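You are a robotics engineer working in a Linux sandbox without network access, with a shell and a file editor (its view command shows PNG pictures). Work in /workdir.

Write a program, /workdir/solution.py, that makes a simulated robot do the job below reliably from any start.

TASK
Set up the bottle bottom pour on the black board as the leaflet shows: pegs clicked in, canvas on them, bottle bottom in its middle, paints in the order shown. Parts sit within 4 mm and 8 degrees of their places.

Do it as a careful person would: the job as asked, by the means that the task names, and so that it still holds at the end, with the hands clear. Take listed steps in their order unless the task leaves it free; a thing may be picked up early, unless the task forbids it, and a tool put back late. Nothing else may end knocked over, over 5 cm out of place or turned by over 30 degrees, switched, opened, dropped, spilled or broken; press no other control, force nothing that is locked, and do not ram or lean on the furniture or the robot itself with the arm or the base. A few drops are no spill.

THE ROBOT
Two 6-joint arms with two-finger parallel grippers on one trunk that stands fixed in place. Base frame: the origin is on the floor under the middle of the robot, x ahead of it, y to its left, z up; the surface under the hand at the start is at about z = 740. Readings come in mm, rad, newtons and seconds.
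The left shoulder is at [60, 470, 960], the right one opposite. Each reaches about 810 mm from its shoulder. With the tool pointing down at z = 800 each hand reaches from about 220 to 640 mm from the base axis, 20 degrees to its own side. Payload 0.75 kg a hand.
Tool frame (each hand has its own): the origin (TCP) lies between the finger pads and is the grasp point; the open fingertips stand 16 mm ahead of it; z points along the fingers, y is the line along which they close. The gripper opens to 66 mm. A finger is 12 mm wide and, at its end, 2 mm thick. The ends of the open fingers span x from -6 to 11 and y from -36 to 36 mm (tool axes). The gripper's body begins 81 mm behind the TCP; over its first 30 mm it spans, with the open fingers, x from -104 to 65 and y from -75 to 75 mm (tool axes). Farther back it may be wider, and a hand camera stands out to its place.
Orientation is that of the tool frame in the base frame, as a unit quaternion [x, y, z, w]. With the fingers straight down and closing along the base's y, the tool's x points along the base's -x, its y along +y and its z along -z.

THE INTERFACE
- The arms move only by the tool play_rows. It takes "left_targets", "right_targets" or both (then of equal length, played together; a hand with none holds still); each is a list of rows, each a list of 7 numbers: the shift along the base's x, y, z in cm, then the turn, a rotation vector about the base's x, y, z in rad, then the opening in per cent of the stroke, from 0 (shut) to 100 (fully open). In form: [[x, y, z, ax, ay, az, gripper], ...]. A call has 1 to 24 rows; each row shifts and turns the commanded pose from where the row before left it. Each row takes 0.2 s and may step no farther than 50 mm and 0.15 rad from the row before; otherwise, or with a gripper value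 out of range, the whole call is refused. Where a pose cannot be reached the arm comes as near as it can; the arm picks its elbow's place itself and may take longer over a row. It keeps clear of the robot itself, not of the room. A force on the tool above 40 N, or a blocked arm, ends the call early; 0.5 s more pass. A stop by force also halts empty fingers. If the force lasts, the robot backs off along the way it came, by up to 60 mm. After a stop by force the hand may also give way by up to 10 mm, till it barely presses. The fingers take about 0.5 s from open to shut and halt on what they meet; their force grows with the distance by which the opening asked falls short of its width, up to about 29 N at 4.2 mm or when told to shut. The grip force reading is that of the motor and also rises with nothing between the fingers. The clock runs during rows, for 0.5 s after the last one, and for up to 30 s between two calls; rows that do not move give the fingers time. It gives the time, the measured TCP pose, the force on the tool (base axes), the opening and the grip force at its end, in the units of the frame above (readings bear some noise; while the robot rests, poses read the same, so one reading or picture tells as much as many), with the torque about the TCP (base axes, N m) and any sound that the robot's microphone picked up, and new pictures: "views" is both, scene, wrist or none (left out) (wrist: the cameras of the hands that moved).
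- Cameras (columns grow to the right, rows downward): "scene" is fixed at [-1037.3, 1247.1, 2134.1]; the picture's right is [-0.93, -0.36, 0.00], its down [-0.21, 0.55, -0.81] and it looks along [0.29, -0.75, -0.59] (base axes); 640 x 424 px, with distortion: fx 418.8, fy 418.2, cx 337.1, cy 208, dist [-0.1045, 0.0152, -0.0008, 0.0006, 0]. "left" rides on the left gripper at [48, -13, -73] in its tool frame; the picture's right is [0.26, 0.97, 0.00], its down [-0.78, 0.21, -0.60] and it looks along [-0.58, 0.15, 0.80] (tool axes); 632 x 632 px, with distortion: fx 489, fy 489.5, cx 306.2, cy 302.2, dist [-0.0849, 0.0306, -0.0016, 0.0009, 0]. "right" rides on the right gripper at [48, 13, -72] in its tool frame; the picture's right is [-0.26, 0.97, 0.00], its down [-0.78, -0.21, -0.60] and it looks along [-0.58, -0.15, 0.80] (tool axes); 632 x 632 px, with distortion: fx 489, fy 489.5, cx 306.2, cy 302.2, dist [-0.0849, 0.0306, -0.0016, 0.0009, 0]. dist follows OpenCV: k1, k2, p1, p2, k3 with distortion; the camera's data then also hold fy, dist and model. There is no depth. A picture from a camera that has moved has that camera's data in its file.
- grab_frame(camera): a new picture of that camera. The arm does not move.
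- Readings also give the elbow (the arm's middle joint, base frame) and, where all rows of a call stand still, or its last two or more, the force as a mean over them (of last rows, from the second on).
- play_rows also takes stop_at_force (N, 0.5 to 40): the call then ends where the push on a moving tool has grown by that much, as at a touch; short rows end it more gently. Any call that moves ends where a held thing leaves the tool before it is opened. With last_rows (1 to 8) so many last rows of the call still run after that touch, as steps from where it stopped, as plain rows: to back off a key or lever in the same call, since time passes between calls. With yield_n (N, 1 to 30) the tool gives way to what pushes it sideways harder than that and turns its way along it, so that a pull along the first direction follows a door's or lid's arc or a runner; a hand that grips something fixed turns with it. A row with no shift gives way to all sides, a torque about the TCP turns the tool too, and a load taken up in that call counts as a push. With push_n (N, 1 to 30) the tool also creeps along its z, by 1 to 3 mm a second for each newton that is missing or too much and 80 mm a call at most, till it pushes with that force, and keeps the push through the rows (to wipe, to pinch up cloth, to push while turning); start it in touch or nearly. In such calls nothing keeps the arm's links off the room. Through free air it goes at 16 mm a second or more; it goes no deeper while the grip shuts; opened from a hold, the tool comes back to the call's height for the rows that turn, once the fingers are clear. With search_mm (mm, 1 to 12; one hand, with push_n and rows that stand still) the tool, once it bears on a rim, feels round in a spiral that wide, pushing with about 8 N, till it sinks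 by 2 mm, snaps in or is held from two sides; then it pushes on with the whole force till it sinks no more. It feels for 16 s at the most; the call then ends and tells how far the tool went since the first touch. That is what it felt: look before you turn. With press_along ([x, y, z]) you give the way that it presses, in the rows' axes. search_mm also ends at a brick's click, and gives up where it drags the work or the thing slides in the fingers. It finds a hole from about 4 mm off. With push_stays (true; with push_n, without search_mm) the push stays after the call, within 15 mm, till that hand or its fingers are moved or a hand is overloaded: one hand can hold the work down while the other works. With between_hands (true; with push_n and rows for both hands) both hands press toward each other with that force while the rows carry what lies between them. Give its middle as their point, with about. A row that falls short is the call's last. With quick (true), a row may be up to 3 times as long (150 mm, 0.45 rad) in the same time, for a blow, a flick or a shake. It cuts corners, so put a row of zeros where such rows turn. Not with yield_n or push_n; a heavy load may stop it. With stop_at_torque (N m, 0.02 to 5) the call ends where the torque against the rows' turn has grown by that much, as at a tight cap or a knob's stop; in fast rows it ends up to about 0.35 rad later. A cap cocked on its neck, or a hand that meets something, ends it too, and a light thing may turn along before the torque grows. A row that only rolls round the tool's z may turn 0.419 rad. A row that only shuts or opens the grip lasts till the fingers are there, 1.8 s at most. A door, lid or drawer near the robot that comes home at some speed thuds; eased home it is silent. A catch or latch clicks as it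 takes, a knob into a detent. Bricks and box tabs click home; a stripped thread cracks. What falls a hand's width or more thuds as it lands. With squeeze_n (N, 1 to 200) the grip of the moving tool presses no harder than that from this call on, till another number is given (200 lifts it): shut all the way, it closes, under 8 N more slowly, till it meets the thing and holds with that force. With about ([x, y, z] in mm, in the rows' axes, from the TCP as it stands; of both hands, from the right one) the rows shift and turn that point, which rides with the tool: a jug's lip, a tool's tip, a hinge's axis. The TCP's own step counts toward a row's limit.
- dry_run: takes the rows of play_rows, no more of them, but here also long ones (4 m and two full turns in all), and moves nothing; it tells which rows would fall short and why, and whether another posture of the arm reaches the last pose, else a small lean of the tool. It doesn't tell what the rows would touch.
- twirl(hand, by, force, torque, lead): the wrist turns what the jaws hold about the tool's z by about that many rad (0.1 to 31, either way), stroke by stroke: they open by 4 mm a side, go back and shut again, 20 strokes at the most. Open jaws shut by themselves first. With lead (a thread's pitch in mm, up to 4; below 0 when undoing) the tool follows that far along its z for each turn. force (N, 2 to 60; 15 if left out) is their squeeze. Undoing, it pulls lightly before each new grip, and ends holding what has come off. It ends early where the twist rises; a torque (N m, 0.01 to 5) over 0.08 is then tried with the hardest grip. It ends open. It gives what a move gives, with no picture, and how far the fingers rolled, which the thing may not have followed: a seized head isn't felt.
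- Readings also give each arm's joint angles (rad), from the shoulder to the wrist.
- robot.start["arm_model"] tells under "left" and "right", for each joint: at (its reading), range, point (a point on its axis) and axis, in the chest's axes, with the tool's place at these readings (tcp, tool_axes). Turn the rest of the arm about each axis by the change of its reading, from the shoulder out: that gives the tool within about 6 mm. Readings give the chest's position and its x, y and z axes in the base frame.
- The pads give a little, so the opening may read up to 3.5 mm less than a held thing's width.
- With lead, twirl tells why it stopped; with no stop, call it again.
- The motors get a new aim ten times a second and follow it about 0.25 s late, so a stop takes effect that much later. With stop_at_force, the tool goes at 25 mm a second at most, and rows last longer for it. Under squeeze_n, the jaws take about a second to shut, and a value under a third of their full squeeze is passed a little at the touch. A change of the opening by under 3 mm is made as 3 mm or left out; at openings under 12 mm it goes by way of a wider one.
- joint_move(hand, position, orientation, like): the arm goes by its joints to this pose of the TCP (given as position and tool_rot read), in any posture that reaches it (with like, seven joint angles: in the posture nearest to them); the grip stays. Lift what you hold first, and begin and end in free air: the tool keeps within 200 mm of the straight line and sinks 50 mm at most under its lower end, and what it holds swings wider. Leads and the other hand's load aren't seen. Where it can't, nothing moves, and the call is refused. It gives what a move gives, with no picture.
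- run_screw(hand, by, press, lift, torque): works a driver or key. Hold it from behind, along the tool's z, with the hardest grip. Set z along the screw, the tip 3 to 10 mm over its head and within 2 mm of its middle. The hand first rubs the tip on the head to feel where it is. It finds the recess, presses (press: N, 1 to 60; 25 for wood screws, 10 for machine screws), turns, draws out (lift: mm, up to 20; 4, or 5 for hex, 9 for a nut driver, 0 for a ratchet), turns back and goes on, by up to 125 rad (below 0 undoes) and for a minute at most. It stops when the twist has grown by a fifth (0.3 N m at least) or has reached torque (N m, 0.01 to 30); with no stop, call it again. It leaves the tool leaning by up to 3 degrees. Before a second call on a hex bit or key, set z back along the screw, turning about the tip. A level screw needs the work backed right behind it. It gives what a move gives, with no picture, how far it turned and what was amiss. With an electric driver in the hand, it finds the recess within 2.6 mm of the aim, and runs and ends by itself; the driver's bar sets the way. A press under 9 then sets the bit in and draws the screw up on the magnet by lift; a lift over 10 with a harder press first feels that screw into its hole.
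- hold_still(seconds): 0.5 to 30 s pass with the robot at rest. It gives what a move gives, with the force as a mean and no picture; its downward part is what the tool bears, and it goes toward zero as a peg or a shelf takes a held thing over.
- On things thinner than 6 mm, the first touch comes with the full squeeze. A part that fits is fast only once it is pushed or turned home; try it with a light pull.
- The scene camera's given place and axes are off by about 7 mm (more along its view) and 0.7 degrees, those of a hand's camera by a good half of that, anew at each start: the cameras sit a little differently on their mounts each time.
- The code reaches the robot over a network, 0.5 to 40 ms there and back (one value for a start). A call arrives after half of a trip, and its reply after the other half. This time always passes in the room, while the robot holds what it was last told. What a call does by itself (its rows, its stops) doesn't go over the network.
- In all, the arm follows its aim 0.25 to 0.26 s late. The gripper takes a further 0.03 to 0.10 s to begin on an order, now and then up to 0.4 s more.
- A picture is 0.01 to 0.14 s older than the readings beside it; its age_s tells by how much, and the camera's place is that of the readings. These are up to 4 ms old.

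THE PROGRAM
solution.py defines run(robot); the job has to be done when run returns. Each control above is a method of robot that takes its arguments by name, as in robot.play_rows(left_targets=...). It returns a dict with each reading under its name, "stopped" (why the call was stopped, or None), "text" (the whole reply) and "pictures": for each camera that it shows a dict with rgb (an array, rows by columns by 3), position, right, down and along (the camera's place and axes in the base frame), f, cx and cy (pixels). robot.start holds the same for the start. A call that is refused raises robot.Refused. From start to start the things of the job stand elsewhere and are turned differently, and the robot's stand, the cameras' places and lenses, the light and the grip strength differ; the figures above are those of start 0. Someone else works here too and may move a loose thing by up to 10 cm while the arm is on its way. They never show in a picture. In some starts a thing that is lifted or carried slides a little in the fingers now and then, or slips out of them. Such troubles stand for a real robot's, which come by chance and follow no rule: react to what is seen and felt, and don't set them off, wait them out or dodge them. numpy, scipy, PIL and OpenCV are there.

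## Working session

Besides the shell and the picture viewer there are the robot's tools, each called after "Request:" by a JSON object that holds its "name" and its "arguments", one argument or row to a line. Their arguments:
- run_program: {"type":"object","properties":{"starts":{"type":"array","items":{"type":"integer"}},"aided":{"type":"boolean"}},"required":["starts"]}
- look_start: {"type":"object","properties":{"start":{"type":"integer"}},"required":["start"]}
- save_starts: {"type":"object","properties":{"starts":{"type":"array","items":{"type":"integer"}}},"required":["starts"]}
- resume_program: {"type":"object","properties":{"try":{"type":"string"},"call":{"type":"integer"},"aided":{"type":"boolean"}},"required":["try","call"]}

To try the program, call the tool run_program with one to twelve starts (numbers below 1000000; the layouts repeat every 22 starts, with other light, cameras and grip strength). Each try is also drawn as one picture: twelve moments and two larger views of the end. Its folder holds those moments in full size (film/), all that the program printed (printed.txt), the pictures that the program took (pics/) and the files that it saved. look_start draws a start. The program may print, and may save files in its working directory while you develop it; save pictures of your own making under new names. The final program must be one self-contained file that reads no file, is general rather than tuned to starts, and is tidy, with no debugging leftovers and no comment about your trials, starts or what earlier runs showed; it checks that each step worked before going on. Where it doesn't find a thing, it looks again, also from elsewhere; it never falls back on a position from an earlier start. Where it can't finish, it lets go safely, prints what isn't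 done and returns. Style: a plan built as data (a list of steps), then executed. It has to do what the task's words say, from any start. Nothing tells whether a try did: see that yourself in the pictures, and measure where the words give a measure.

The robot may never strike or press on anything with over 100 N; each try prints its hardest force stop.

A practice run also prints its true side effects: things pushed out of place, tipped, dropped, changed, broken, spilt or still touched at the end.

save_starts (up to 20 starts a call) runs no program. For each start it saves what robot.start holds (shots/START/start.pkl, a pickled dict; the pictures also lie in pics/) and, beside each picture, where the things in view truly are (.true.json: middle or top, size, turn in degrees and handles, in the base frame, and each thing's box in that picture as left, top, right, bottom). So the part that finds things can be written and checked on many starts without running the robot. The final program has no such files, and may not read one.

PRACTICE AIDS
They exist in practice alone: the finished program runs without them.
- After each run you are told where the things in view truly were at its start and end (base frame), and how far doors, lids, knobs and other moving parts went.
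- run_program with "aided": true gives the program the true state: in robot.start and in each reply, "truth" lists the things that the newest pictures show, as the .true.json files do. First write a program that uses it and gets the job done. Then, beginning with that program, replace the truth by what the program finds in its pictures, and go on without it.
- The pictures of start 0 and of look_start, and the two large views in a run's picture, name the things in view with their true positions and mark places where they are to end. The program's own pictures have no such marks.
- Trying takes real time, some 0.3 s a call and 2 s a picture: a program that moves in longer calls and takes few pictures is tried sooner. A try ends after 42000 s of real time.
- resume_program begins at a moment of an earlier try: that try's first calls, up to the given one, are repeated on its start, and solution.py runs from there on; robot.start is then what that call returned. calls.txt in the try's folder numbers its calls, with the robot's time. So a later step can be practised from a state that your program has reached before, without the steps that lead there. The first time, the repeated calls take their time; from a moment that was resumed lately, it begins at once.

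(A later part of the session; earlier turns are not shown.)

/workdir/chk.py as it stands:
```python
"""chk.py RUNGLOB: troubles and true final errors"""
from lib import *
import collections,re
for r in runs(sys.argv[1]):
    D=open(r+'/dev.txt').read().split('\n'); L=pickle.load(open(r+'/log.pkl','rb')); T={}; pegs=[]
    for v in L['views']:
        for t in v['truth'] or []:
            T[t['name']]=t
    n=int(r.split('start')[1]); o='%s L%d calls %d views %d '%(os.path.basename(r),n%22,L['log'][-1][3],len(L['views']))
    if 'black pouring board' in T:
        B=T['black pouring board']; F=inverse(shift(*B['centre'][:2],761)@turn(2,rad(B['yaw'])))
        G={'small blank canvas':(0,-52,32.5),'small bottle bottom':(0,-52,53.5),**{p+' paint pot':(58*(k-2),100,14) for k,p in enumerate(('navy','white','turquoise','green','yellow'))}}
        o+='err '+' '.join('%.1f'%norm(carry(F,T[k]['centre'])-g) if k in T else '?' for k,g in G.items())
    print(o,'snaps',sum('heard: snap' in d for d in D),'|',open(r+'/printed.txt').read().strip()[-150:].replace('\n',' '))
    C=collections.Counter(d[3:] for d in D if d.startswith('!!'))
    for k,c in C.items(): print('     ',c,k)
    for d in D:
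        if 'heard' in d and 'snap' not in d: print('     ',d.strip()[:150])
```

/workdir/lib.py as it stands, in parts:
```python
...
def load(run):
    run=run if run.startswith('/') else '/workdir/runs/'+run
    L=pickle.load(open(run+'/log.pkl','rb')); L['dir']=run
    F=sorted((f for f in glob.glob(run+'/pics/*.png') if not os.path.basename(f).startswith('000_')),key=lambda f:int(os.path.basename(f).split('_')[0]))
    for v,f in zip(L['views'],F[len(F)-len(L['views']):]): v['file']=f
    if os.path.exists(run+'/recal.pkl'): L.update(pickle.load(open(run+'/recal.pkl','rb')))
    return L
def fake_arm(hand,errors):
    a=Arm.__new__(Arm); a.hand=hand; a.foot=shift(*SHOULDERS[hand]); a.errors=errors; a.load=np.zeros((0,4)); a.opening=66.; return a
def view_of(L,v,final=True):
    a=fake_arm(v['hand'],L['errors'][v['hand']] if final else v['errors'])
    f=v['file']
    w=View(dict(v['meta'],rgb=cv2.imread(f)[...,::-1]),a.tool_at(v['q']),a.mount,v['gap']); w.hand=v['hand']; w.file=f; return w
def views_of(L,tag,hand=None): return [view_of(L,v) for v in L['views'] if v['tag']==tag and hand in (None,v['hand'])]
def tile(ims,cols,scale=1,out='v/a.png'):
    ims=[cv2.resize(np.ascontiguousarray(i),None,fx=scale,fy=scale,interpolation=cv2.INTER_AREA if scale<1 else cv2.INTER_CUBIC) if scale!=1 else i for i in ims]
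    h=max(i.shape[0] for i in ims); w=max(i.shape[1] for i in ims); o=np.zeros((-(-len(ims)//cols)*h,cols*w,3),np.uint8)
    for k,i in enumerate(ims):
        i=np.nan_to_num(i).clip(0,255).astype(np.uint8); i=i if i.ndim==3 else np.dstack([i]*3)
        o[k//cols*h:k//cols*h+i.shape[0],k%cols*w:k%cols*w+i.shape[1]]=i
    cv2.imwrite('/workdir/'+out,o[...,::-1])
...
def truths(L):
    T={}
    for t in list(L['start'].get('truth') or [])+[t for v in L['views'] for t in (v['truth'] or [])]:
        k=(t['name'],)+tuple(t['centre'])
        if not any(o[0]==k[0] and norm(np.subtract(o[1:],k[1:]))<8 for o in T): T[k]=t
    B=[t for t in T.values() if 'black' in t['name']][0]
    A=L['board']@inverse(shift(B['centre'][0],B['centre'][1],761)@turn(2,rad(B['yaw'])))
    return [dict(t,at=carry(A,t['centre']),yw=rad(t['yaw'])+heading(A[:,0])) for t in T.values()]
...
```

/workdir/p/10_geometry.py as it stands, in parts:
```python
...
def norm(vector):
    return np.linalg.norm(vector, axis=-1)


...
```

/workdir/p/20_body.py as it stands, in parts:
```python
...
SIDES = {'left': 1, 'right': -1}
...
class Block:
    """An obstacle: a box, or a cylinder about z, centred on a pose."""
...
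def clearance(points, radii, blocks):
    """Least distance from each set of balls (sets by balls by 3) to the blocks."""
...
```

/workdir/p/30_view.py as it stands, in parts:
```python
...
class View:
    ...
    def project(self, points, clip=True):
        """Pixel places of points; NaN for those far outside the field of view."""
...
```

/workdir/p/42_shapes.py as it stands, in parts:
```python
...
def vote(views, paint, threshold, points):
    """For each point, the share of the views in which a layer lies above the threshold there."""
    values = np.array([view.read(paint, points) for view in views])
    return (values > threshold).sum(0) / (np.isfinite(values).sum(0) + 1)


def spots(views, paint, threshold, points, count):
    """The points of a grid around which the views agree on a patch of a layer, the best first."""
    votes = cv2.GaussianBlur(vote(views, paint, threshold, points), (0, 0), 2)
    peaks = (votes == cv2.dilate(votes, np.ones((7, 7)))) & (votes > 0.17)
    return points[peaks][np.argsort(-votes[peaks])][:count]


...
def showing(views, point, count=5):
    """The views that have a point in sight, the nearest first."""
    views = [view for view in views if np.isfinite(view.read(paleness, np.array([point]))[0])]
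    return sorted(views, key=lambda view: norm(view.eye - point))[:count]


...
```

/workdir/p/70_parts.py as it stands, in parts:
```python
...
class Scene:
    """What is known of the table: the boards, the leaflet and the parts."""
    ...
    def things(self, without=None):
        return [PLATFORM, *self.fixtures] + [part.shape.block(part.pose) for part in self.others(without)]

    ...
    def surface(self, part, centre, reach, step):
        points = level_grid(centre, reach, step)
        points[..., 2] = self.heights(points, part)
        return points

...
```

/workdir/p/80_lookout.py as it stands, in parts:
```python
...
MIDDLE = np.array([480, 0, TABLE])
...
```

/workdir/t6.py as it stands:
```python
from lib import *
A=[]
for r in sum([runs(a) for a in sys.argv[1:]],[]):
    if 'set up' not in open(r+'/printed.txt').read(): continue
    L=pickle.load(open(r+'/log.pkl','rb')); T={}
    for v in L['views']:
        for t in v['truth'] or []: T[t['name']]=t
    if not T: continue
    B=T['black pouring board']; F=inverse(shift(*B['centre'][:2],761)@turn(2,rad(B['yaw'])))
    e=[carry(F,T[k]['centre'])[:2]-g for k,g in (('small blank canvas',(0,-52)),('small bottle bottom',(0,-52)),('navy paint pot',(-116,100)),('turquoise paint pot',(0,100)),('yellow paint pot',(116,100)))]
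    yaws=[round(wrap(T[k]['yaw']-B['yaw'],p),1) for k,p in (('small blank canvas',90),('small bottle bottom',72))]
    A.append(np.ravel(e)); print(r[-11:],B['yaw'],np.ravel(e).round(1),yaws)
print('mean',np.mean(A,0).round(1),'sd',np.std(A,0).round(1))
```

Request:
{"name": "run_program", "arguments": {
  "starts": [49,50,51,52,53,54,55,56,57,58,59,60],
  "aided": true
}}

```text
start 49: the program ran to its end; ended at 1165 s after 989 calls; force stops 0; side effects: none; picture: runs/035_start49/film.png
truly, at the start (base frame, mm): black pouring board middle [456.0, -67.0, 750.0], turned 2.0 degrees; small blank canvas middle [490.0, 245.0, 787.0], turned -90.0 degrees; small bottle bottom middle [332.0, -324.0, 762.0], turned -171.0 degrees; navy paint pot middle [493.0, -369.0, 775.0], turned -157.0 degrees; white paint pot middle [586.0, -456.0, 775.0], turned 172.0 degrees; turquoise paint pot middle [375.0, -435.0, 775.0], turned -9.0 degrees; green paint pot middle [586.0, -273.0, 775.0], turned -70.0 degrees; yellow paint pot middle [455.0, -447.0, 775.0], turned 25.0 degrees; red peg middle [369.0, 235.0, 759.0], turned -165.0 degrees; red peg middle [377.0, 159.0, 758.0], turned 21.0 degrees; red peg middle [416.0, 373.0, 749.0], turned 106.0 degrees; red peg middle [343.0, 344.0, 758.0], turned 27.0 degrees; paint pot board middle [448.0, -350.0, 744.0], turned -90.0 degrees; canvas board middle [440.0, 245.0, 759.0], turned -90.0 degrees
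truly, at the end (base frame, mm): black pouring board middle [456.0, -67.0, 750.0], turned 2.0 degrees; small blank canvas middle [456.0, -120.0, 794.0], turned -89.0 degrees; small bottle bottom middle [457.0, -120.0, 815.0], turned -71.0 degrees; navy paint pot middle [336.0, 28.0, 775.0], turned -111.0 degrees; white paint pot middle [395.0, 30.0, 775.0], turned -154.0 degrees; turquoise paint pot middle [453.0, 32.0, 775.0], turned 151.0 degrees; green paint pot middle [510.0, 36.0, 775.0], turned -151.0 degrees; yellow paint pot middle [568.0, 37.0, 775.0], turned -167.0 degrees; red peg middle [393.0, -60.0, 768.0], turned 93.0 degrees; paint pot board middle [448.0, -350.0, 744.0], turned -90.0 degrees; canvas board middle [441.0, 245.0, 759.0], turned -90.0 degrees
The pour is set up.

start 50: the program ran to its end; ended at 1258 s after 1047 calls; force stops 0; side effects: none; picture: runs/035_start50/film.png
truly, at the start (base frame, mm): black pouring board middle [503.0, 40.0, 750.0], turned -85.0 degrees; small blank canvas middle [548.0, 350.0, 787.0], turned -90.0 degrees; small bottle bottom middle [531.0, -375.0, 759.0], turned 174.0 degrees; navy paint pot middle [643.0, -407.0, 761.0], turned -10.0 degrees; white paint pot middle [628.0, -273.0, 775.0], turned 121.0 degrees; turquoise paint pot middle [375.0, -281.0, 775.0], turned -70.0 degrees; green paint pot middle [496.0, -289.0, 775.0], turned 61.0 degrees; yellow paint pot middle [457.0, -414.0, 761.0], turned -143.0 degrees; red peg middle [375.0, 447.0, 758.0], turned -60.0 degrees; red peg middle [515.0, 471.0, 751.0], turned 14.0 degrees; red peg middle [418.0, 419.0, 759.0], turned 29.0 degrees; red peg middle [445.0, 231.0, 755.0], turned -130.0 degrees; paint pot board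 middle [498.0, -250.0, 744.0], turned -90.0 degrees; canvas board middle [498.0, 350.0, 759.0], turned -90.0 degrees
truly, at the end (base frame, mm): black pouring board middle [503.0, 40.0, 750.0], turned -85.0 degrees; small blank canvas middle [452.0, 35.0, 794.0], turned -85.0 degrees; small bottle bottom middle [452.0, 36.0, 815.0], turned 131.0 degrees; navy paint pot middle [592.0, 165.0, 775.0], turned 103.0 degrees; white paint pot middle [598.0, 106.0, 775.0], turned 149.0 degrees; turquoise paint pot middle [602.0, 48.0, 775.0], turned -56.0 degrees; green paint pot middle [608.0, -9.0, 775.0], turned -16.0 degrees; yellow paint pot middle [614.0, -66.0, 775.0], turned 44.0 degrees; canvas board middle [498.0, 350.0, 759.0], turned -90.0 degrees; paint pot board middle [498.0, -250.0, 744.0], turned -90.0 degrees
The pour is set up.

start 51: the program ran to its end; ended at 1370 s after 1119 calls; force stops 0; side effects: none; picture: runs/035_start51/film.png
truly, at the start (base frame, mm): black pouring board middle [474.0, 14.0, 750.0], turned -88.0 degrees; small blank canvas middle [556.0, 309.0, 787.0], turned -89.0 degrees; small bottle bottom middle [382.0, -285.0, 762.0], turned -3.0 degrees; navy paint pot middle [426.0, -460.0, 760.0], turned -168.0 degrees; white paint pot middle [492.0, -335.0, 775.0], turned -60.0 degrees; turquoise paint pot middle [596.0, -456.0, 760.0], turned -29.0 degrees; green paint pot middle [557.0, -264.0, 775.0], turned -4.0 degrees; yellow paint pot middle [691.0, -273.0, 760.0], turned -95.0 degrees; red peg middle [545.0, 427.0, 755.0], turned 124.0 degrees; red peg middle [442.0, 406.0, 758.0], turned -108.0 degrees; red peg middle [369.0, 243.0, 758.0], turned -14.0 degrees; red peg middle [447.0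, 228.0, 758.0], turned 10.0 degrees; canvas board middle [507.0, 308.0, 759.0], turned -89.0 degrees; paint pot board middle [493.0, -299.0, 744.0], turned -89.0 degrees
truly, at the end (base frame, mm): black pouring board middle [474.0, 14.0, 750.0], turned -88.0 degrees; small blank canvas middle [421.0, 12.0, 794.0], turned -90.0 degrees; small bottle bottom middle [421.0, 14.0, 815.0], turned -161.0 degrees; navy paint pot middle [571.0, 133.0, 775.0], turned 26.0 degrees; white paint pot middle [572.0, 76.0, 775.0], turned -21.0 degrees; turquoise paint pot middle [574.0, 17.0, 775.0], turned 79.0 degrees; green paint pot middle [576.0, -40.0, 775.0], turned -74.0 degrees; paint pot board middle [493.0, -299.0, 744.0], turned -89.0 degrees; canvas board middle [507.0, 308.0, 759.0], turned -89.0 degrees
The pour is set up.

start 52: the program ran to its end; ended at 1391 s after 1146 calls; force stops 1, the hardest at 42 N; side effects: none; picture: runs/035_start52/film.png
truly, at the start (base frame, mm): black pouring board middle [498.0, 50.0, 750.0], turned -90.0 degrees; small blank canvas middle [539.0, 380.0, 787.0], turned -86.0 degrees; small bottle bottom middle [336.0, -210.0, 759.0], turned -93.0 degrees; navy paint pot middle [652.0, -402.0, 760.0], turned -19.0 degrees; white paint pot middle [499.0, -164.0, 775.0], turned -37.0 degrees; turquoise paint pot middle [579.0, -339.0, 775.0], turned -87.0 degrees; green paint pot middle [606.0, -198.0, 775.0], turned 138.0 degrees; yellow paint pot middle [499.0, -259.0, 775.0], turned -169.0 degrees; red peg middle [410.0, 365.0, 758.0], turned 68.0 degrees; red peg middle [418.0, 318.0, 758.0], turned 28.0 degrees; red peg middle [353.0, 239.0, 757.0], turned -97.0 degrees; red peg middle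 [579.0, 258.0, 750.0], turned -78.0 degrees; paint pot board middle [500.0, -257.0, 744.0], turned -86.0 degrees; canvas board middle [489.0, 376.0, 759.0], turned -86.0 degrees
truly, at the end (base frame, mm): black pouring board middle [498.0, 50.0, 750.0], turned -90.0 degrees; small blank canvas middle [447.0, 51.0, 794.0], turned -90.0 degrees; small bottle bottom middle [447.0, 50.0, 815.0], turned 126.0 degrees; navy paint pot middle [598.0, 166.0, 775.0], turned -49.0 degrees; white paint pot middle [599.0, 108.0, 775.0], turned 31.0 degrees; turquoise paint pot middle [599.0, 50.0, 775.0], turned -96.0 degrees; green paint pot middle [600.0, -7.0, 775.0], turned -149.0 degrees; yellow paint pot middle [600.0, -65.0, 775.0], turned 103.0 degrees; red peg middle [385.0, 113.0, 769.0], turned 109.0 degrees; red peg middle [509.0, 112.0, 768.0], turned 132.0 degrees; canvas board middle [489.0, 376.0, 759.0], turned -86.0 degrees; paint pot board middle [500.0, -257.0, 744.0], turned -86.0 degrees
The pour is set up.

start 53: the program ran to its end; ended at 1722 s after 1517 calls; force stops 0; side effects: none; picture: runs/035_start53/film.png
truly, at the start (base frame, mm): black pouring board middle [450.0, -2.0, 750.0], turned -89.0 degrees; small blank canvas middle [554.0, 347.0, 787.0], turned -88.0 degrees; small bottle bottom middle [281.0, -208.0, 758.0], turned -61.0 degrees; navy paint pot middle [652.0, -354.0, 760.0], turned -97.0 degrees; white paint pot middle [459.0, -465.0, 760.0], turned -2.0 degrees; turquoise paint pot middle [327.0, -328.0, 775.0], turned 76.0 degrees; green paint pot middle [367.0, -215.0, 775.0], turned 35.0 degrees; yellow paint pot middle [503.0, -327.0, 775.0], turned 112.0 degrees; red peg middle [577.0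, 191.0, 749.0], turned 58.0 degrees; red peg middle [338.0, 262.0, 757.0], turned -142.0 degrees; red peg middle [365.0, 375.0, 758.0], turned -23.0 degrees; paint pot board middle [448.0, -300.0, 744.0], turned -90.0 degrees; pouring leaflet middle [779.0, -78.0, 873.0], turned -84.0 degrees
truly, at the end (base frame, mm): black pouring board middle [450.0, -2.0, 750.0], turned -89.0 degrees; small blank canvas middle [398.0, -4.0, 794.0], turned -88.0 degrees; small bottle bottom middle [399.0, -4.0, 815.0], turned 127.0 degrees; navy paint pot middle [547.0, 115.0, 775.0], turned 148.0 degrees; white paint pot middle [459.0, -465.0, 760.0], turned -2.0 degrees; turquoise paint pot middle [327.0, -328.0, 775.0], turned 76.0 degrees; green paint pot middle [367.0, -215.0, 775.0], turned 35.0 degrees; yellow paint pot middle [503.0, -327.0, 775.0], turned 112.0 degrees; paint pot board middle [448.0, -300.0, 744.0], turned -90.0 degrees; canvas board middle [504.0, 345.0, 759.0], turned -88.0 degrees
Giving up: the white paint cannot be set in place.
Not in place: white paint, turquoise paint, green paint, yellow paint.

start 54: the program ran to its end; ended at 1085 s after 902 calls; force stops 0; side effects: none; picture: runs/035_start54/film.png
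truly, at the start (base frame, mm): black pouring board middle [446.0, -6.0, 750.0], turned -94.0 degrees; small blank canvas middle [491.0, 309.0, 787.0], turned -93.0 degrees; small bottle bottom middle [381.0, -228.0, 762.0], turned 147.0 degrees; navy paint pot middle [456.0, -395.0, 775.0], turned 0.0 degrees; white paint pot middle [477.0, -224.0, 775.0], turned 170.0 degrees; turquoise paint pot middle [539.0, -454.0, 760.0], turned 24.0 degrees; green paint pot middle [581.0, -249.0, 775.0], turned -64.0 degrees; yellow paint pot middle [373.0, -341.0, 775.0], turned -100.0 degrees; red peg middle [296.0, 303.0, 758.0], turned -28.0 degrees; red peg middle [261.0, 378.0, 749.0], turned 176.0 degrees; red peg middle [363.0, 208.0, 758.0], turned -40.0 degrees; red peg middle [506.0, 411.0, 758.0], turned -90.0 degrees; paint pot board middle [448.0, -298.0, 744.0], turned -88.0 degrees; canvas board middle [442.0, 312.0, 759.0], turned -93.0 degrees
truly, at the end (base frame, mm): black pouring board middle [446.0, -6.0, 750.0], turned -94.0 degrees; small blank canvas middle [394.0, -3.0, 794.0], turned -95.0 degrees; small bottle bottom middle [394.0, -3.0, 815.0], turned 50.0 degrees; navy paint pot middle [554.0, 102.0, 775.0], turned -152.0 degrees; white paint pot middle [550.0, 45.0, 775.0], turned 98.0 degrees; turquoise paint pot middle [546.0, -14.0, 775.0], turned -113.0 degrees; green paint pot middle [541.0, -70.0, 775.0], turned -50.0 degrees; yellow paint pot middle [536.0, -129.0, 775.0], turned 131.0 degrees; red peg middle [460.0, 55.0, 768.0], turned -147.0 degrees; canvas board middle [442.0, 312.0, 759.0], turned -93.0 degrees; paint pot board middle [448.0, -298.0, 744.0], turned -88.0 degrees
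The pour is set up.

start 55: the program ran to its end; ended at 1190 s after 988 calls; force stops 0; side effects: none; picture: runs/035_start55/film.png
truly, at the start (base frame, mm): black pouring board middle [421.0, 64.0, 750.0], turned -91.0 degrees; small blank canvas middle [498.0, 355.0, 787.0], turned -87.0 degrees; small bottle bottom middle [318.0, -167.0, 762.0], turned 127.0 degrees; navy paint pot middle [434.0, -396.0, 761.0], turned -70.0 degrees; white paint pot middle [571.0, -288.0, 775.0], turned 163.0 degrees; turquoise paint pot middle [319.0, -308.0, 775.0], turned -61.0 degrees; green paint pot middle [491.0, -301.0, 775.0], turned 25.0 degrees; yellow paint pot middle [467.0, -216.0, 775.0], turned 151.0 degrees; red peg middle [360.0, 444.0, 758.0], turned -86.0 degrees; red peg middle [281.0, 345.0, 749.0], turned 176.0 degrees; red peg middle [374.0, 295.0, 758.0], turned -1.0 degrees; red peg middle [307.0, 491.0, 749.0], turned 125.0 degrees; canvas board middle [448.0, 353.0, 759.0], turned -87.0 degrees; paint pot board middle [459.0, -230.0, 744.0], turned -85.0 degrees; pouring leaflet middle [785.0, 11.0, 873.0], turned -103.0 degrees
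truly, at the end (base frame, mm): black pouring board middle [421.0, 64.0, 750.0], turned -91.0 degrees; small blank canvas middle [369.0, 65.0, 794.0], turned -92.0 degrees; small bottle bottom middle [369.0, 65.0, 815.0], turned -20.0 degrees; navy paint pot middle [521.0, 179.0, 775.0], turned -46.0 degrees; white paint pot middle [521.0, 120.0, 775.0], turned 32.0 degrees; turquoise paint pot middle [521.0, 63.0, 775.0], turned 112.0 degrees; green paint pot middle [520.0, 4.0, 775.0], turned -157.0 degrees; yellow paint pot middle [518.0, -53.0, 775.0], turned -44.0 degrees; canvas board middle [448.0, 353.0, 759.0], turned -87.0 degrees; paint pot board middle [459.0, -230.0, 744.0], turned -85.0 degrees
The pour is set up.

start 56: the program ran to its end; ended at 1045 s after 881 calls; force stops 0; side effects: none; picture: runs/035_start56/film.png
truly, at the start (base frame, mm): black pouring board middle [448.0, 0.0, 750.0], turned -90.0 degrees; small blank canvas middle [498.0, 300.0, 787.0], turned -90.0 degrees; small bottle bottom middle [305.0, -274.0, 762.0], turned -6.0 degrees; navy paint pot middle [533.0, -298.0, 775.0], turned 84.0 degrees; white paint pot middle [431.0, -198.0, 775.0], turned 85.0 degrees; turquoise paint pot middle [303.0, -386.0, 775.0], turned -118.0 degrees; green paint pot middle [509.0, -220.0, 775.0], turned 116.0 degrees; yellow paint pot middle [645.0, -197.0, 760.0], turned -62.0 degrees; red peg middle [266.0, 428.0, 750.0], turned 150.0 degrees; red peg middle [279.0, 348.0, 750.0], turned -155.0 degrees; red peg middle [310.0, 162.0, 749.0], turned 81.0 degrees; red peg middle [356.0, 450.0, 749.0], turned 111.0 degrees; paint pot board middle [448.0, -300.0, 744.0], turned -90.0 degrees; canvas board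 middle [448.0, 300.0, 759.0], turned -90.0 degrees
truly, at the end (base frame, mm): black pouring board middle [448.0, 0.0, 750.0], turned -90.0 degrees; small blank canvas middle [397.0, 0.0, 794.0], turned -89.0 degrees; small bottle bottom middle [398.0, 1.0, 815.0], turned -162.0 degrees; navy paint pot middle [547.0, 117.0, 775.0], turned 78.0 degrees; white paint pot middle [549.0, 58.0, 775.0], turned -16.0 degrees; turquoise paint pot middle [548.0, 0.0, 775.0], turned 36.0 degrees; green paint pot middle [549.0, -58.0, 775.0], turned 35.0 degrees; yellow paint pot middle [548.0, -117.0, 775.0], turned 70.0 degrees; red peg middle [458.0, 62.0, 768.0], turned -121.0 degrees; paint pot board middle [448.0, -300.0, 744.0], turned -90.0 degrees; canvas board middle [448.0, 300.0, 759.0], turned -90.0 degrees
The pour is set up.

start 57: the program ran to its end; ended at 1101 s after 908 calls; force stops 1, the hardest at 42 N; side effects: none; picture: runs/035_start57/film.png
truly, at the start (base frame, mm): black pouring board middle [448.0, -50.0, 750.0], turned -90.0 degrees; small blank canvas middle [492.0, 283.0, 787.0], turned -93.0 degrees; navy paint pot middle [381.0, -277.0, 775.0], turned 93.0 degrees; white paint pot middle [585.0, -429.0, 775.0], turned -161.0 degrees; turquoise paint pot middle [336.0, -511.0, 760.0], turned -158.0 degrees; green paint pot middle [596.0, -245.0, 775.0], turned 92.0 degrees; yellow paint pot middle [535.0, -319.0, 775.0], turned -165.0 degrees; red peg middle [300.0, 145.0, 750.0], turned -156.0 degrees; red peg middle [296.0, 237.0, 759.0], turned 142.0 degrees; red peg middle [455.0, 180.0, 758.0], turned 49.0 degrees; red peg middle [383.0, 136.0, 749.0], turned -54.0 degrees; paint pot board middle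 [448.0, -350.0, 744.0], turned -90.0 degrees; canvas board middle [442.0, 286.0, 759.0], turned -93.0 degrees; pouring leaflet middle [763.0, -143.0, 873.0], turned -94.0 degrees
truly, at the end (base frame, mm): black pouring board middle [448.0, -50.0, 750.0], turned -90.0 degrees; small blank canvas middle [395.0, -51.0, 794.0], turned -91.0 degrees; small bottle bottom middle [395.0, -50.0, 815.0], turned 54.0 degrees; navy paint pot middle [547.0, 66.0, 775.0], turned -95.0 degrees; green paint pot middle [548.0, -109.0, 775.0], turned 130.0 degrees; yellow paint pot middle [549.0, -165.0, 775.0], turned -115.0 degrees; red peg middle [458.0, 12.0, 768.0], turned 143.0 degrees; paint pot board middle [448.0, -350.0, 744.0], turned -90.0 degrees; canvas board middle [442.0, 286.0, 759.0], turned -93.0 degrees
The pour is set up.

start 58: the program ran to its end; ended at 1575 s after 1422 calls; force stops 1, the hardest at 40 N; side effects: none; picture: runs/035_start58/film.png
truly, at the start (base frame, mm): black pouring board middle [460.0, 33.0, 750.0], turned -91.0 degrees; small blank canvas middle [488.0, 357.0, 787.0], turned -91.0 degrees; small bottle bottom middle [429.0, -290.0, 762.0], turned 105.0 degrees; navy paint pot middle [582.0, -281.0, 775.0], turned 23.0 degrees; white paint pot middle [448.0, -414.0, 760.0], turned -25.0 degrees; turquoise paint pot middle [490.0, -177.0, 775.0], turned -49.0 degrees; green paint pot middle [340.0, -211.0, 775.0], turned 124.0 degrees; yellow paint pot middle [580.0, -397.0, 761.0], turned 24.0 degrees; red peg middle [546.0, 236.0, 751.0], turned -122.0 degrees; red peg middle [378.0, 274.0, 759.0], turned 29.0 degrees; red peg middle [362.0, 483.0, 749.0], turned 67.0 degrees; red peg middle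 [608.0, 286.0, 749.0], turned -77.0 degrees; paint pot board middle [448.0, -250.0, 744.0], turned -90.0 degrees; canvas board middle [438.0, 358.0, 759.0], turned -91.0 degrees; pouring leaflet middle [750.0, 179.0, 873.0], turned -94.0 degrees
truly, at the end (base frame, mm): black pouring board middle [460.0, 33.0, 750.0], turned -91.0 degrees; small blank canvas middle [406.0, 32.0, 794.0], turned -93.0 degrees; small bottle bottom middle [407.0, 33.0, 815.0], turned -90.0 degrees; navy paint pot middle [562.0, 149.0, 775.0], turned 70.0 degrees; white paint pot middle [448.0, -414.0, 760.0], turned -25.0 degrees; turquoise paint pot middle [490.0, -177.0, 775.0], turned -49.0 degrees; green paint pot middle [340.0, -211.0, 775.0], turned 124.0 degrees; yellow paint pot middle [580.0, -397.0, 761.0], turned 24.0 degrees; canvas board middle [438.0, 358.0, 759.0], turned -91.0 degrees; paint pot board middle [448.0, -250.0, 744.0], turned -90.0 degrees
Giving up: the white paint cannot be set in place.
Not in place: white paint, turquoise paint, green paint, yellow paint.

start 59: the program ran to its end; ended at 1109 s after 910 calls; force stops 0; side effects: none; picture: runs/035_start59/film.png
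truly, at the start (base frame, mm): black pouring board middle [509.0, -52.0, 750.0], turned -94.0 degrees; small blank canvas middle [538.0, 254.0, 787.0], turned -99.0 degrees; small bottle bottom middle [395.0, -332.0, 762.0], turned -63.0 degrees; navy paint pot middle [356.0, -422.0, 775.0], turned -102.0 degrees; white paint pot middle [509.0, -374.0, 775.0], turned 19.0 degrees; turquoise paint pot middle [480.0, -281.0, 775.0], turned -154.0 degrees; green paint pot middle [581.0, -348.0, 775.0], turned -97.0 degrees; yellow paint pot middle [490.0, -464.0, 775.0], turned -154.0 degrees; red peg middle [344.0, 124.0, 750.0], turned 77.0 degrees; red peg middle [364.0, 368.0, 758.0], turned 31.0 degrees; red peg middle [489.0, 162.0, 758.0], turned -8.0 degrees; paint pot board middle [496.0, -371.0, 744.0], turned -83.0 degrees; canvas board middle [489.0, 262.0, 759.0], turned -99.0 degrees
truly, at the end (base frame, mm): black pouring board middle [509.0, -52.0, 750.0], turned -94.0 degrees; small blank canvas middle [457.0, -48.0, 794.0], turned -94.0 degrees; navy paint pot middle [616.0, 57.0, 775.0], turned -75.0 degrees; white paint pot middle [612.0, 0.0, 775.0], turned -48.0 degrees; turquoise paint pot middle [608.0, -58.0, 775.0], turned -6.0 degrees; green paint pot middle [605.0, -117.0, 775.0], turned -163.0 degrees; yellow paint pot middle [601.0, -174.0, 775.0], turned 100.0 degrees; paint pot board middle [496.0, -371.0, 744.0], turned -83.0 degrees; canvas board middle [489.0, 262.0, 759.0], turned -99.0 degrees
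The pour is set up.

start 60: the program ran to its end; ended at 1396 s after 1157 calls; force stops 0; side effects: none; picture: runs/035_start60/film.png
truly, at the start (base frame, mm): black pouring board middle [456.0, -99.0, 750.0], turned 83.0 degrees; small blank canvas middle [486.0, 249.0, 787.0], turned -90.0 degrees; small bottle bottom middle [347.0, -369.0, 762.0], turned 179.0 degrees; navy paint pot middle [450.0, -311.0, 775.0], turned -31.0 degrees; white paint pot middle [437.0, -440.0, 775.0], turned -63.0 degrees; turquoise paint pot middle [595.0, -512.0, 775.0], turned 85.0 degrees; green paint pot middle [570.0, -326.0, 775.0], turned 175.0 degrees; yellow paint pot middle [386.0, -565.0, 760.0], turned 177.0 degrees; red peg middle [370.0, 256.0, 759.0], turned 54.0 degrees; red peg middle [380.0, 206.0, 758.0], turned 102.0 degrees; red peg middle [332.0, 148.0, 758.0], turned 51.0 degrees; red peg middle [482.0, 147.0, 759.0], turned 17.0 degrees; paint pot board middle [454.0, -402.0, 744.0], turned -94.0 degrees; canvas board middle [436.0, 249.0, 759.0], turned -90.0 degrees; pouring leaflet middle [743.0, -55.0, 873.0], turned -89.0 degrees
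truly, at the end (base frame, mm): black pouring board middle [456.0, -99.0, 750.0], turned 83.0 degrees; small blank canvas middle [507.0, -105.0, 794.0], turned -98.0 degrees; small bottle bottom middle [507.0, -107.0, 815.0], turned 83.0 degrees; navy paint pot middle [343.0, -204.0, 775.0], turned -18.0 degrees; white paint pot middle [349.0, -146.0, 775.0], turned 59.0 degrees; turquoise paint pot middle [357.0, -87.0, 775.0], turned 72.0 degrees; green paint pot middle [363.0, -29.0, 775.0], turned 48.0 degrees; yellow paint pot middle [371.0, 30.0, 775.0], turned 9.0 degrees; red peg middle [453.0, -36.0, 768.0], turned 110.0 degrees; paint pot board middle [454.0, -402.0, 744.0], turned -94.0 degrees; canvas board middle [436.0, 249.0, 759.0], turned -90.0 degrees
The pour is set up.
```

```bash
cd /workdir && python chk.py '035_*' | cut -c1-190; python t6.py '035_*'
```

```text
035_start49 L5 calls 989 views 183 err 2.1 1.4 1.1 1.0 1.1 1.1 0.4 snaps 4 | The pour is set up.
      1 the bottle bottom is not where it was thought to be
035_start50 L6 calls 1047 views 192 err 1.1 1.1 0.9 0.7 0.9 0.3 1.5 snaps 4 | The pour is set up.
      1 there is no way to bring the canvas to its place
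      1 the bottle bottom is not where it was thought to be
035_start51 L7 calls 1119 views 202 err 1.2 2.1 1.2 0.6 0.5 0.5 1.1 snaps 4 | The pour is set up.
      1 the left arm did not arrive
      1 the navy paint is not where it was thought to be
      1 the yellow paint has slid in the fingers
035_start52 L8 calls 1146 views 213 err 1.5 1.1 0.0 1.0 1.0 2.2 2.2 snaps 4 | The pour is set up.
      1 the peg 2 is not where it was thought to be
      2 the right arm has no straight way
      3 the navy paint is not where it was thought to be
035_start53 L9 calls 1517 views 305 err 1.2 1.6 1.2 530.6 396.4 241.7 216.4 snaps 4 | Giving up: the white paint cannot be set in place. Not in place: white paint, turquoise paint, green pai
      4 the canvas is not where it was thought to be
      1 the right arm did not arrive
      1 the navy paint has slipped from the fingers
      1 no hand can take the white paint
      3 the white paint is nowhere to be seen
035_start54 L10 calls 902 views 170 err 0.8 0.8 0.8 0.2 1.1 1.1 1.7 snaps 4 | The pour is set up.
      1 the peg 3 is not where it was thought to be
      1 the peg 4 is not where it was thought to be
035_start55 L11 calls 988 views 185 err 0.5 0.5 2.1 1.0 0.7 0.3 1.2 snaps 4 | The pour is set up.
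      6 the bottle bottom is not where it was thought to be
035_start56 L12 calls 881 views 169 err 1.1 2.3 1.4 1.0 0.0 1.0 1.0 snaps 4 | The pour is set up.
      1 the peg 4 is not where it was thought to be
      1 the bottle bottom has slid in the fingers
035_start57 L13 calls 908 views 167 err 1.5 1.1 1.0 1.0 1.0 1.0 1.4 snaps 4 | The pour is set up.
      1 the canvas is not where it was thought to be
      1 the bottle bottom is not where it was thought to be
035_start58 L14 calls 1422 views 280 err 2.8 1.4 1.8 516.0 219.7 286.2 313.4 snaps 4 | Giving up: the white paint cannot be set in place. Not in place: white paint, turquoise paint, green pa
      3 the white paint is nowhere to be seen
      1 no hand can take the white paint
035_start59 L15 calls 910 views 170 err 0.6 1.1 0.9 1.4 1.2 0.3 0.8 snaps 4 | The pour is set up.
      1 the navy paint has slipped from the fingers
035_start60 L16 calls 1157 views 210 err 0.9 1.8 2.1 1.8 0.3 0.8 1.7 snaps 4 | The pour is set up.
      1 the left arm has no straight way
      1 the canvas has slid in the fingers
      1 the right arm did not arrive
      1 the bottle bottom has slipped from the fingers
      #775 stopped (right hand): the held thing left the tool; the commanded pose is now the measured one heard: thud|stopped (right hand): the held thing l
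035_start49 2.0 [-1.8 -1.  -0.9 -1.  -0.6 -0.9  0.5 -1.  -0.4  0. ] [-1.0, -1.0]
035_start50 -85.0 [ 0.5  0.8 -0.5  0.8 -0.8 -0.4  0.7 -0.7 -0.7  1.3] [0.0, 0.0]
035_start51 -88.0 [ 0.1 -1.  -1.8 -1.   0.5  1.1  0.5  0.  -0.4  1. ] [-2.0, -1.0]
035_start52 -90.0 [-1.  1.  0.  1.  0.  0.  0.  1. -1.  2.] [0.0, 0.0]
035_start54 -94.0 [ 0.6 -0.1  0.6 -0.1  0.7  0.2  1.   0.3  0.4 -1.6] [-1.0, 0.0]
035_start55 -91.0 [-0.1 -0.  -0.1 -0.  -0.7 -2.  -0.7  0.  -0.7 -1. ] [-1.0, -1.0]
035_start56 -90.0 [-0.  1. -1.  2. -1. -1.  0.  0.  1.  0.] [1.0, 0.0]
035_start57 -90.0 [ 1. -1. -0. -1.  0. -1.  1.  0. -1.  1.] [-1.0, 0.0]
035_start59 -94.0 [-0.4 -0.2 -0.4  0.8 -0.2 -0.9 -0.9 -0.8 -0.7  0.3] [0.0, 0.0]
035_start60 83.0 [ 0.3  0.6 -1.7  0.4 -2.  -0.6 -0.2 -0.3  1.7  0.1] [-1.0, 0.0]
mean [-0.1  0.  -0.6  0.2 -0.4 -0.6  0.2 -0.1 -0.2  0.3] sd [0.8 0.8 0.7 1.  0.7 0.8 0.6 0.6 0.9 1. ]
```

```bash
cd /workdir && for s in 53 58; do sed -n 7,12p runs/035_start$s/dev.txt | cut -c1-120; grep -A12 "checkpoint navy" runs/035_start$s/dev.txt | cut -c1-150; done; python - <<'E'
from lib import *
ims=[]
for s in (53,58):
    L=load('035_start%d'%s); T=[t for t in truths(L) if t['name'].startswith('white')]; print([(t['at'],t['tilt'],t['yaw']) for t in T]); t=T[0]
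    V=[(k,view_of(L,v)) for k,v in enumerate(L['views']) if v['tag'] in('survey',) or k>len(L['views'])-115]
    V=[(k,v) for k,v in V if showing([v],t['at'])]; print([k for k,v in V])
    for k,v in V[:12]:
        c=v.project(t['at']).astype(int); r=int(55*489/norm(v.eye-t['at'])); im=cv2.copyMakeBorder(np.ascontiguousarray(v.rgb),300,300,300,300,0)[c[1]+300-r:c[1]+300+r,c[0]+300-r:c[0]+300+r]
        im=cv2.resize(im,(256,256),interpolation=cv2.INTER_CUBIC); cv2.putText(im,'%d:%d'%(s,k),(5,20),0,0.6,(255,0,255),2); ims.append(im)
tile(ims,6)
E
```

```text
navy paint (array([ 651.6, -353. ,  760.9]), np.float64(82.0))
white paint False
green paint (array([ 366.7, -214. ,  774.6]), np.float64(0.0))
turquoise paint (array([ 326.8, -327.1,  774.5]), np.float64(0.0))
yellow paint (array([ 502.7, -326.3,  774.7]), np.float64(1.0))
== checkpoint ready call 289
== checkpoint navy paint call 893
  v193 located [687.7 -11.4 763.2] lean 89
!! no hand can take the white paint
!! the white paint is nowhere to be seen
!! the white paint is nowhere to be seen
!! the white paint is nowhere to be seen
END 130.684617722
navy paint (array([ 582. , -282.9,  775. ]), np.float64(1.0))
white paint False
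green paint (array([ 340.4, -212.1,  774.9]), np.float64(0.0))
turquoise paint (array([ 490.3, -178.1,  775. ]), np.float64(1.0))
yellow paint (array([ 579.8, -399. ,  760.8]), np.float64(83.0))
== checkpoint ready call 293
== checkpoint navy paint call 794
!! the white paint is nowhere to be seen
!! the white paint is nowhere to be seen
!! the white paint is nowhere to be seen
  v279 located [671.  254.4 760.3] lean 93
!! no hand can take the white paint
END 119.7116573
[(array([ 458.6 , -464.16,  760.  ]), 83, -2.0)]
[37, 38, 42, 43, 46, 47, 48, 52, 191, 192, 199, 200, 203, 204, 205, 224, 225, 230, 237, 241, 242, 261, 262, 267, 274, 278, 279, 298, 299, 304]
[(array([ 449.72, -415.85,  760.  ]), 83, -25.0)]
[37, 38, 40, 41, 42, 43, 46, 47, 52, 166, 167, 170, 171, 176, 187, 198, 199, 201, 202, 203, 204, 207, 208, 213, 224, 235, 236, 238, 239, 240, 241, 244, 245, 250, 261, 272, 273, 275, 276, 277, 278]
```

View /workdir/v/a.png

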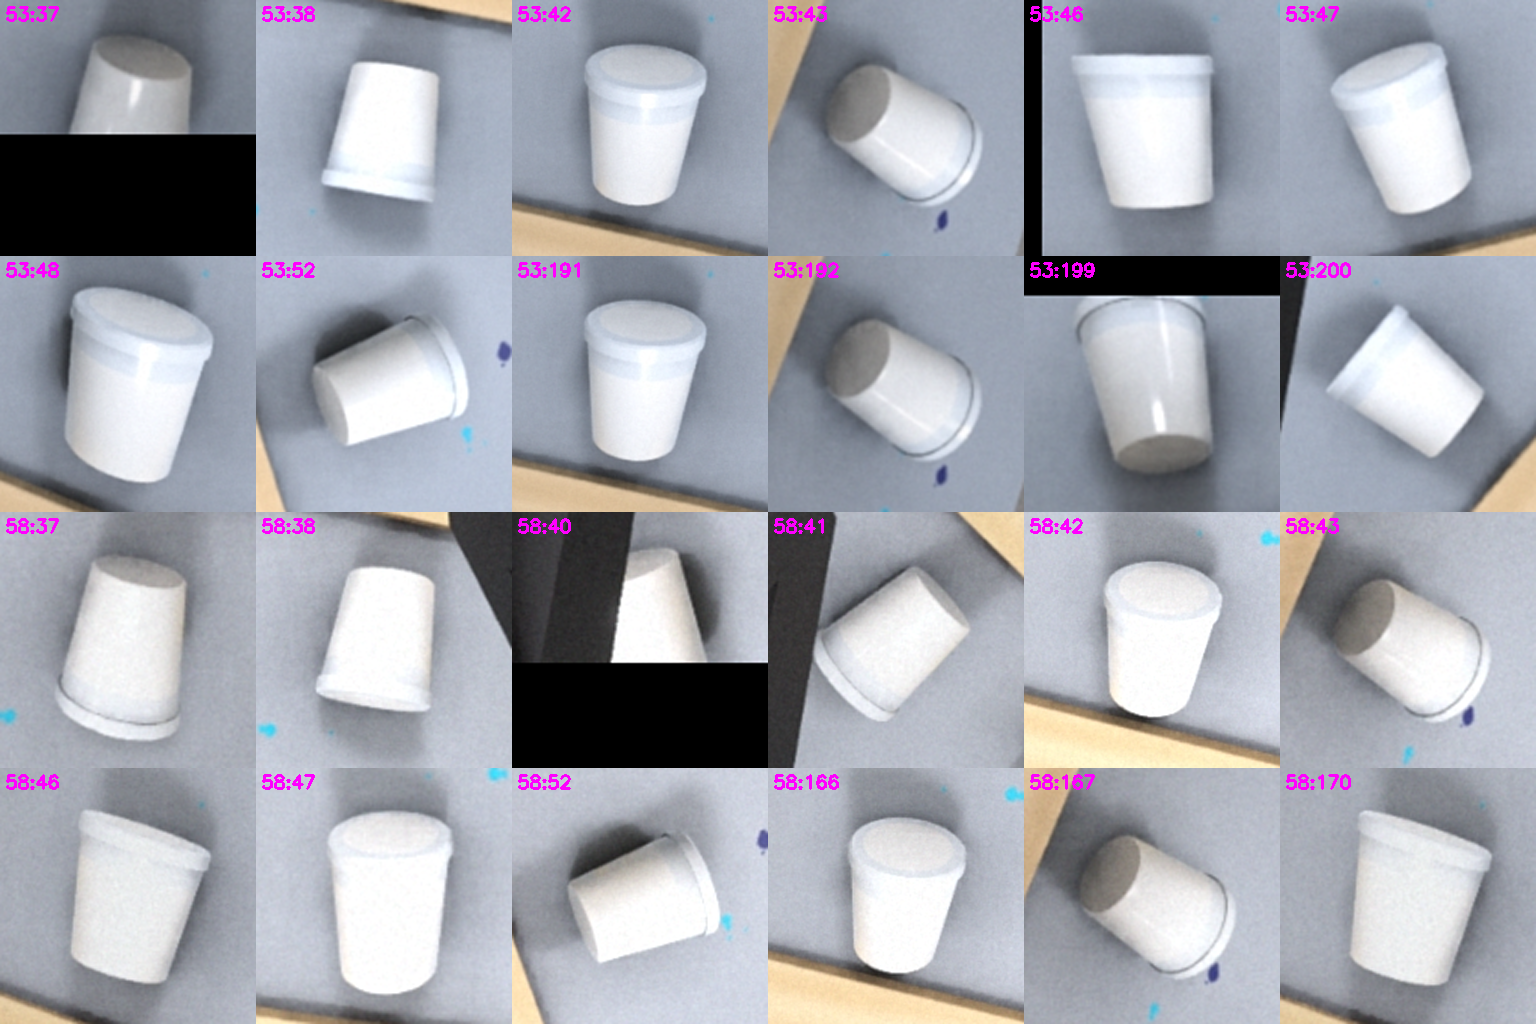

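```bash
cd /workdir && cat > t8.py <<'E'
from lib import *
def scene_of(run,state='ready'):
    D=pickle.load(open('/workdir/runs/%s/state_%s.pkl'%(run,state),'rb')); S=Scene(D['board']); S.trays=D['trays']; S.stand=D.get('stand'); S.fixtures=[Block(*b) for b in D['fixtures']]
    for p,P in zip(S.parts,D['poses']): p.pose=P
    return S,[fake_arm(h,a['errors']) for h,a in zip(SIDES,D['arms'])]
if __name__=='__main__':
  for s in (53,58):
    run='035_start%d'%s; L=load(run); S,_=scene_of(run); V=views_of(L,'survey')[:16]; p=S.pots['white']
    pts=S.surface(p,MIDDLE,700,5)+21*Z; votes=cv2.GaussianBlur(vote(V,*p.paint,pts),(0,0),2)
    sp=spots(V,*p.paint,pts,30); print(np.c_[sp,clearance(sp[:,None],0,S.things())].round().astype(int).tolist())
    cv2.imwrite('v/%s.png'%'ab'[s==58],cv2.resize((votes*255).astype(np.uint8),None,fx=2.5,fy=2.5))
  cv2.imwrite('v/a.png',np.hstack([cv2.imread('v/a.png'),cv2.imread('v/b.png')]))
E
python t8.py; cat t1.py
```

```text
[[280, -35, 761, 95], [620, -40, 761, 57], [280, 30, 761, 95], [615, 45, 761, 53], [685, 5, 761, -4], [700, -130, 761, -5], [630, 320, 769, 10], [670, 100, 761, 0], [460, -465, 761, 122], [715, -280, 761, -5], [630, 400, 769, 10], [280, -135, 761, 44], [425, -200, 770, 36], [500, 395, 769, 9], [795, -275, 761, -13], [440, 175, 761, 88], [720, -215, 761, -15], [505, 295, 769, 9], [1045, -15, 761, 189], [270, -275, 761, 40], [1035, -270, 761, 157], [215, -195, 761, 30], [1035, 40, 761, 185], [455, -235, 770, 67], [560, -320, 770, 34], [880, -55, 761, 43], [690, -205, 761, 10], [505, 585, 761, 160], [520, 170, 761, 45], [340, -205, 770, 5]]
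[[675, 280, 761, -5], [625, 95, 761, 26], [285, -25, 761, 100], [640, -10, 761, 7], [675, 370, 761, 0], [280, 40, 761, 95], [620, -40, 761, 26], [450, -420, 761, 103], [620, 30, 761, 27], [660, 145, 761, -1], [420, -185, 770, 47], [600, 210, 761, 40], [435, 400, 770, 9], [450, -150, 770, 26], [865, 315, 761, 43], [360, 225, 761, 34], [670, 60, 761, -15], [475, 210, 761, 65], [270, 340, 761, 43], [560, 410, 770, 9], [440, 310, 770, 9], [560, 305, 770, 10], [410, -225, 770, 40], [280, 240, 761, 46], [485, -285, 770, 28], [965, 340, 761, 128], [805, 275, 761, -6], [275, -260, 761, 58], [270, 290, 761, 42], [270, 420, 761, 44]]
from lib import *
names={'peg':'red peg','canvas':'small blank canvas','bottle':'small bottle bottom'}
def one(run):
    L=load(run); V=views_of(L,'survey'); T=truths(L); w=Lookout.__new__(Lookout); S=w.scene=Scene(L['board']); t0=time.time(); S.trays=find_trays(V); o=run[-2:]+' trays %d'%len(S.trays); worst=1
    for p in S.parts:
        F=p.find(S,V,MIDDLE,700); n=names.get(p.name.split()[0],p.name+' pot')
        if not w.claim(p,F): o+=' | %s NONE'%p.name; continue
        f=min(F,key=lambda f:norm(f.pose[:2,3]-p.pose[:2,3])); t=min((t for t in T if t['name']==n),key=lambda t:norm(t['at']-p.pose[:3,3])); e=p.pose[:3,3]-t['at']; dt=np.degrees(lean(p.pose))-t['tilt']
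        if norm(e[:2])>6 or abs(e[2])>2 or abs(dt)>7 or f.share<p.least_share+0.1: o+=' | %s %s dt %.0f share %.2f'%(p.name,e.round(1),dt,f.share)
    return o+' %.0fs'%(time.time()-t0)
R=[r for r in surveys() if not r.endswith('33')]+runs('015_*')
for o in pmap(one,R): print(o)
L=load('022_start0'); V=[view_of(L,L['views'][k],False) for k in range(18,23)]; S=Scene(L['board'])
for W,r in((V[:2],50),(V,170)): print([(f.pose[:3,3].round(1).tolist(),int(np.degrees(lean(f.pose))),f.hits,f.in_sight) for f in S.pegs[0].find(S,W,np.array([316,-12,770]),r)])
```

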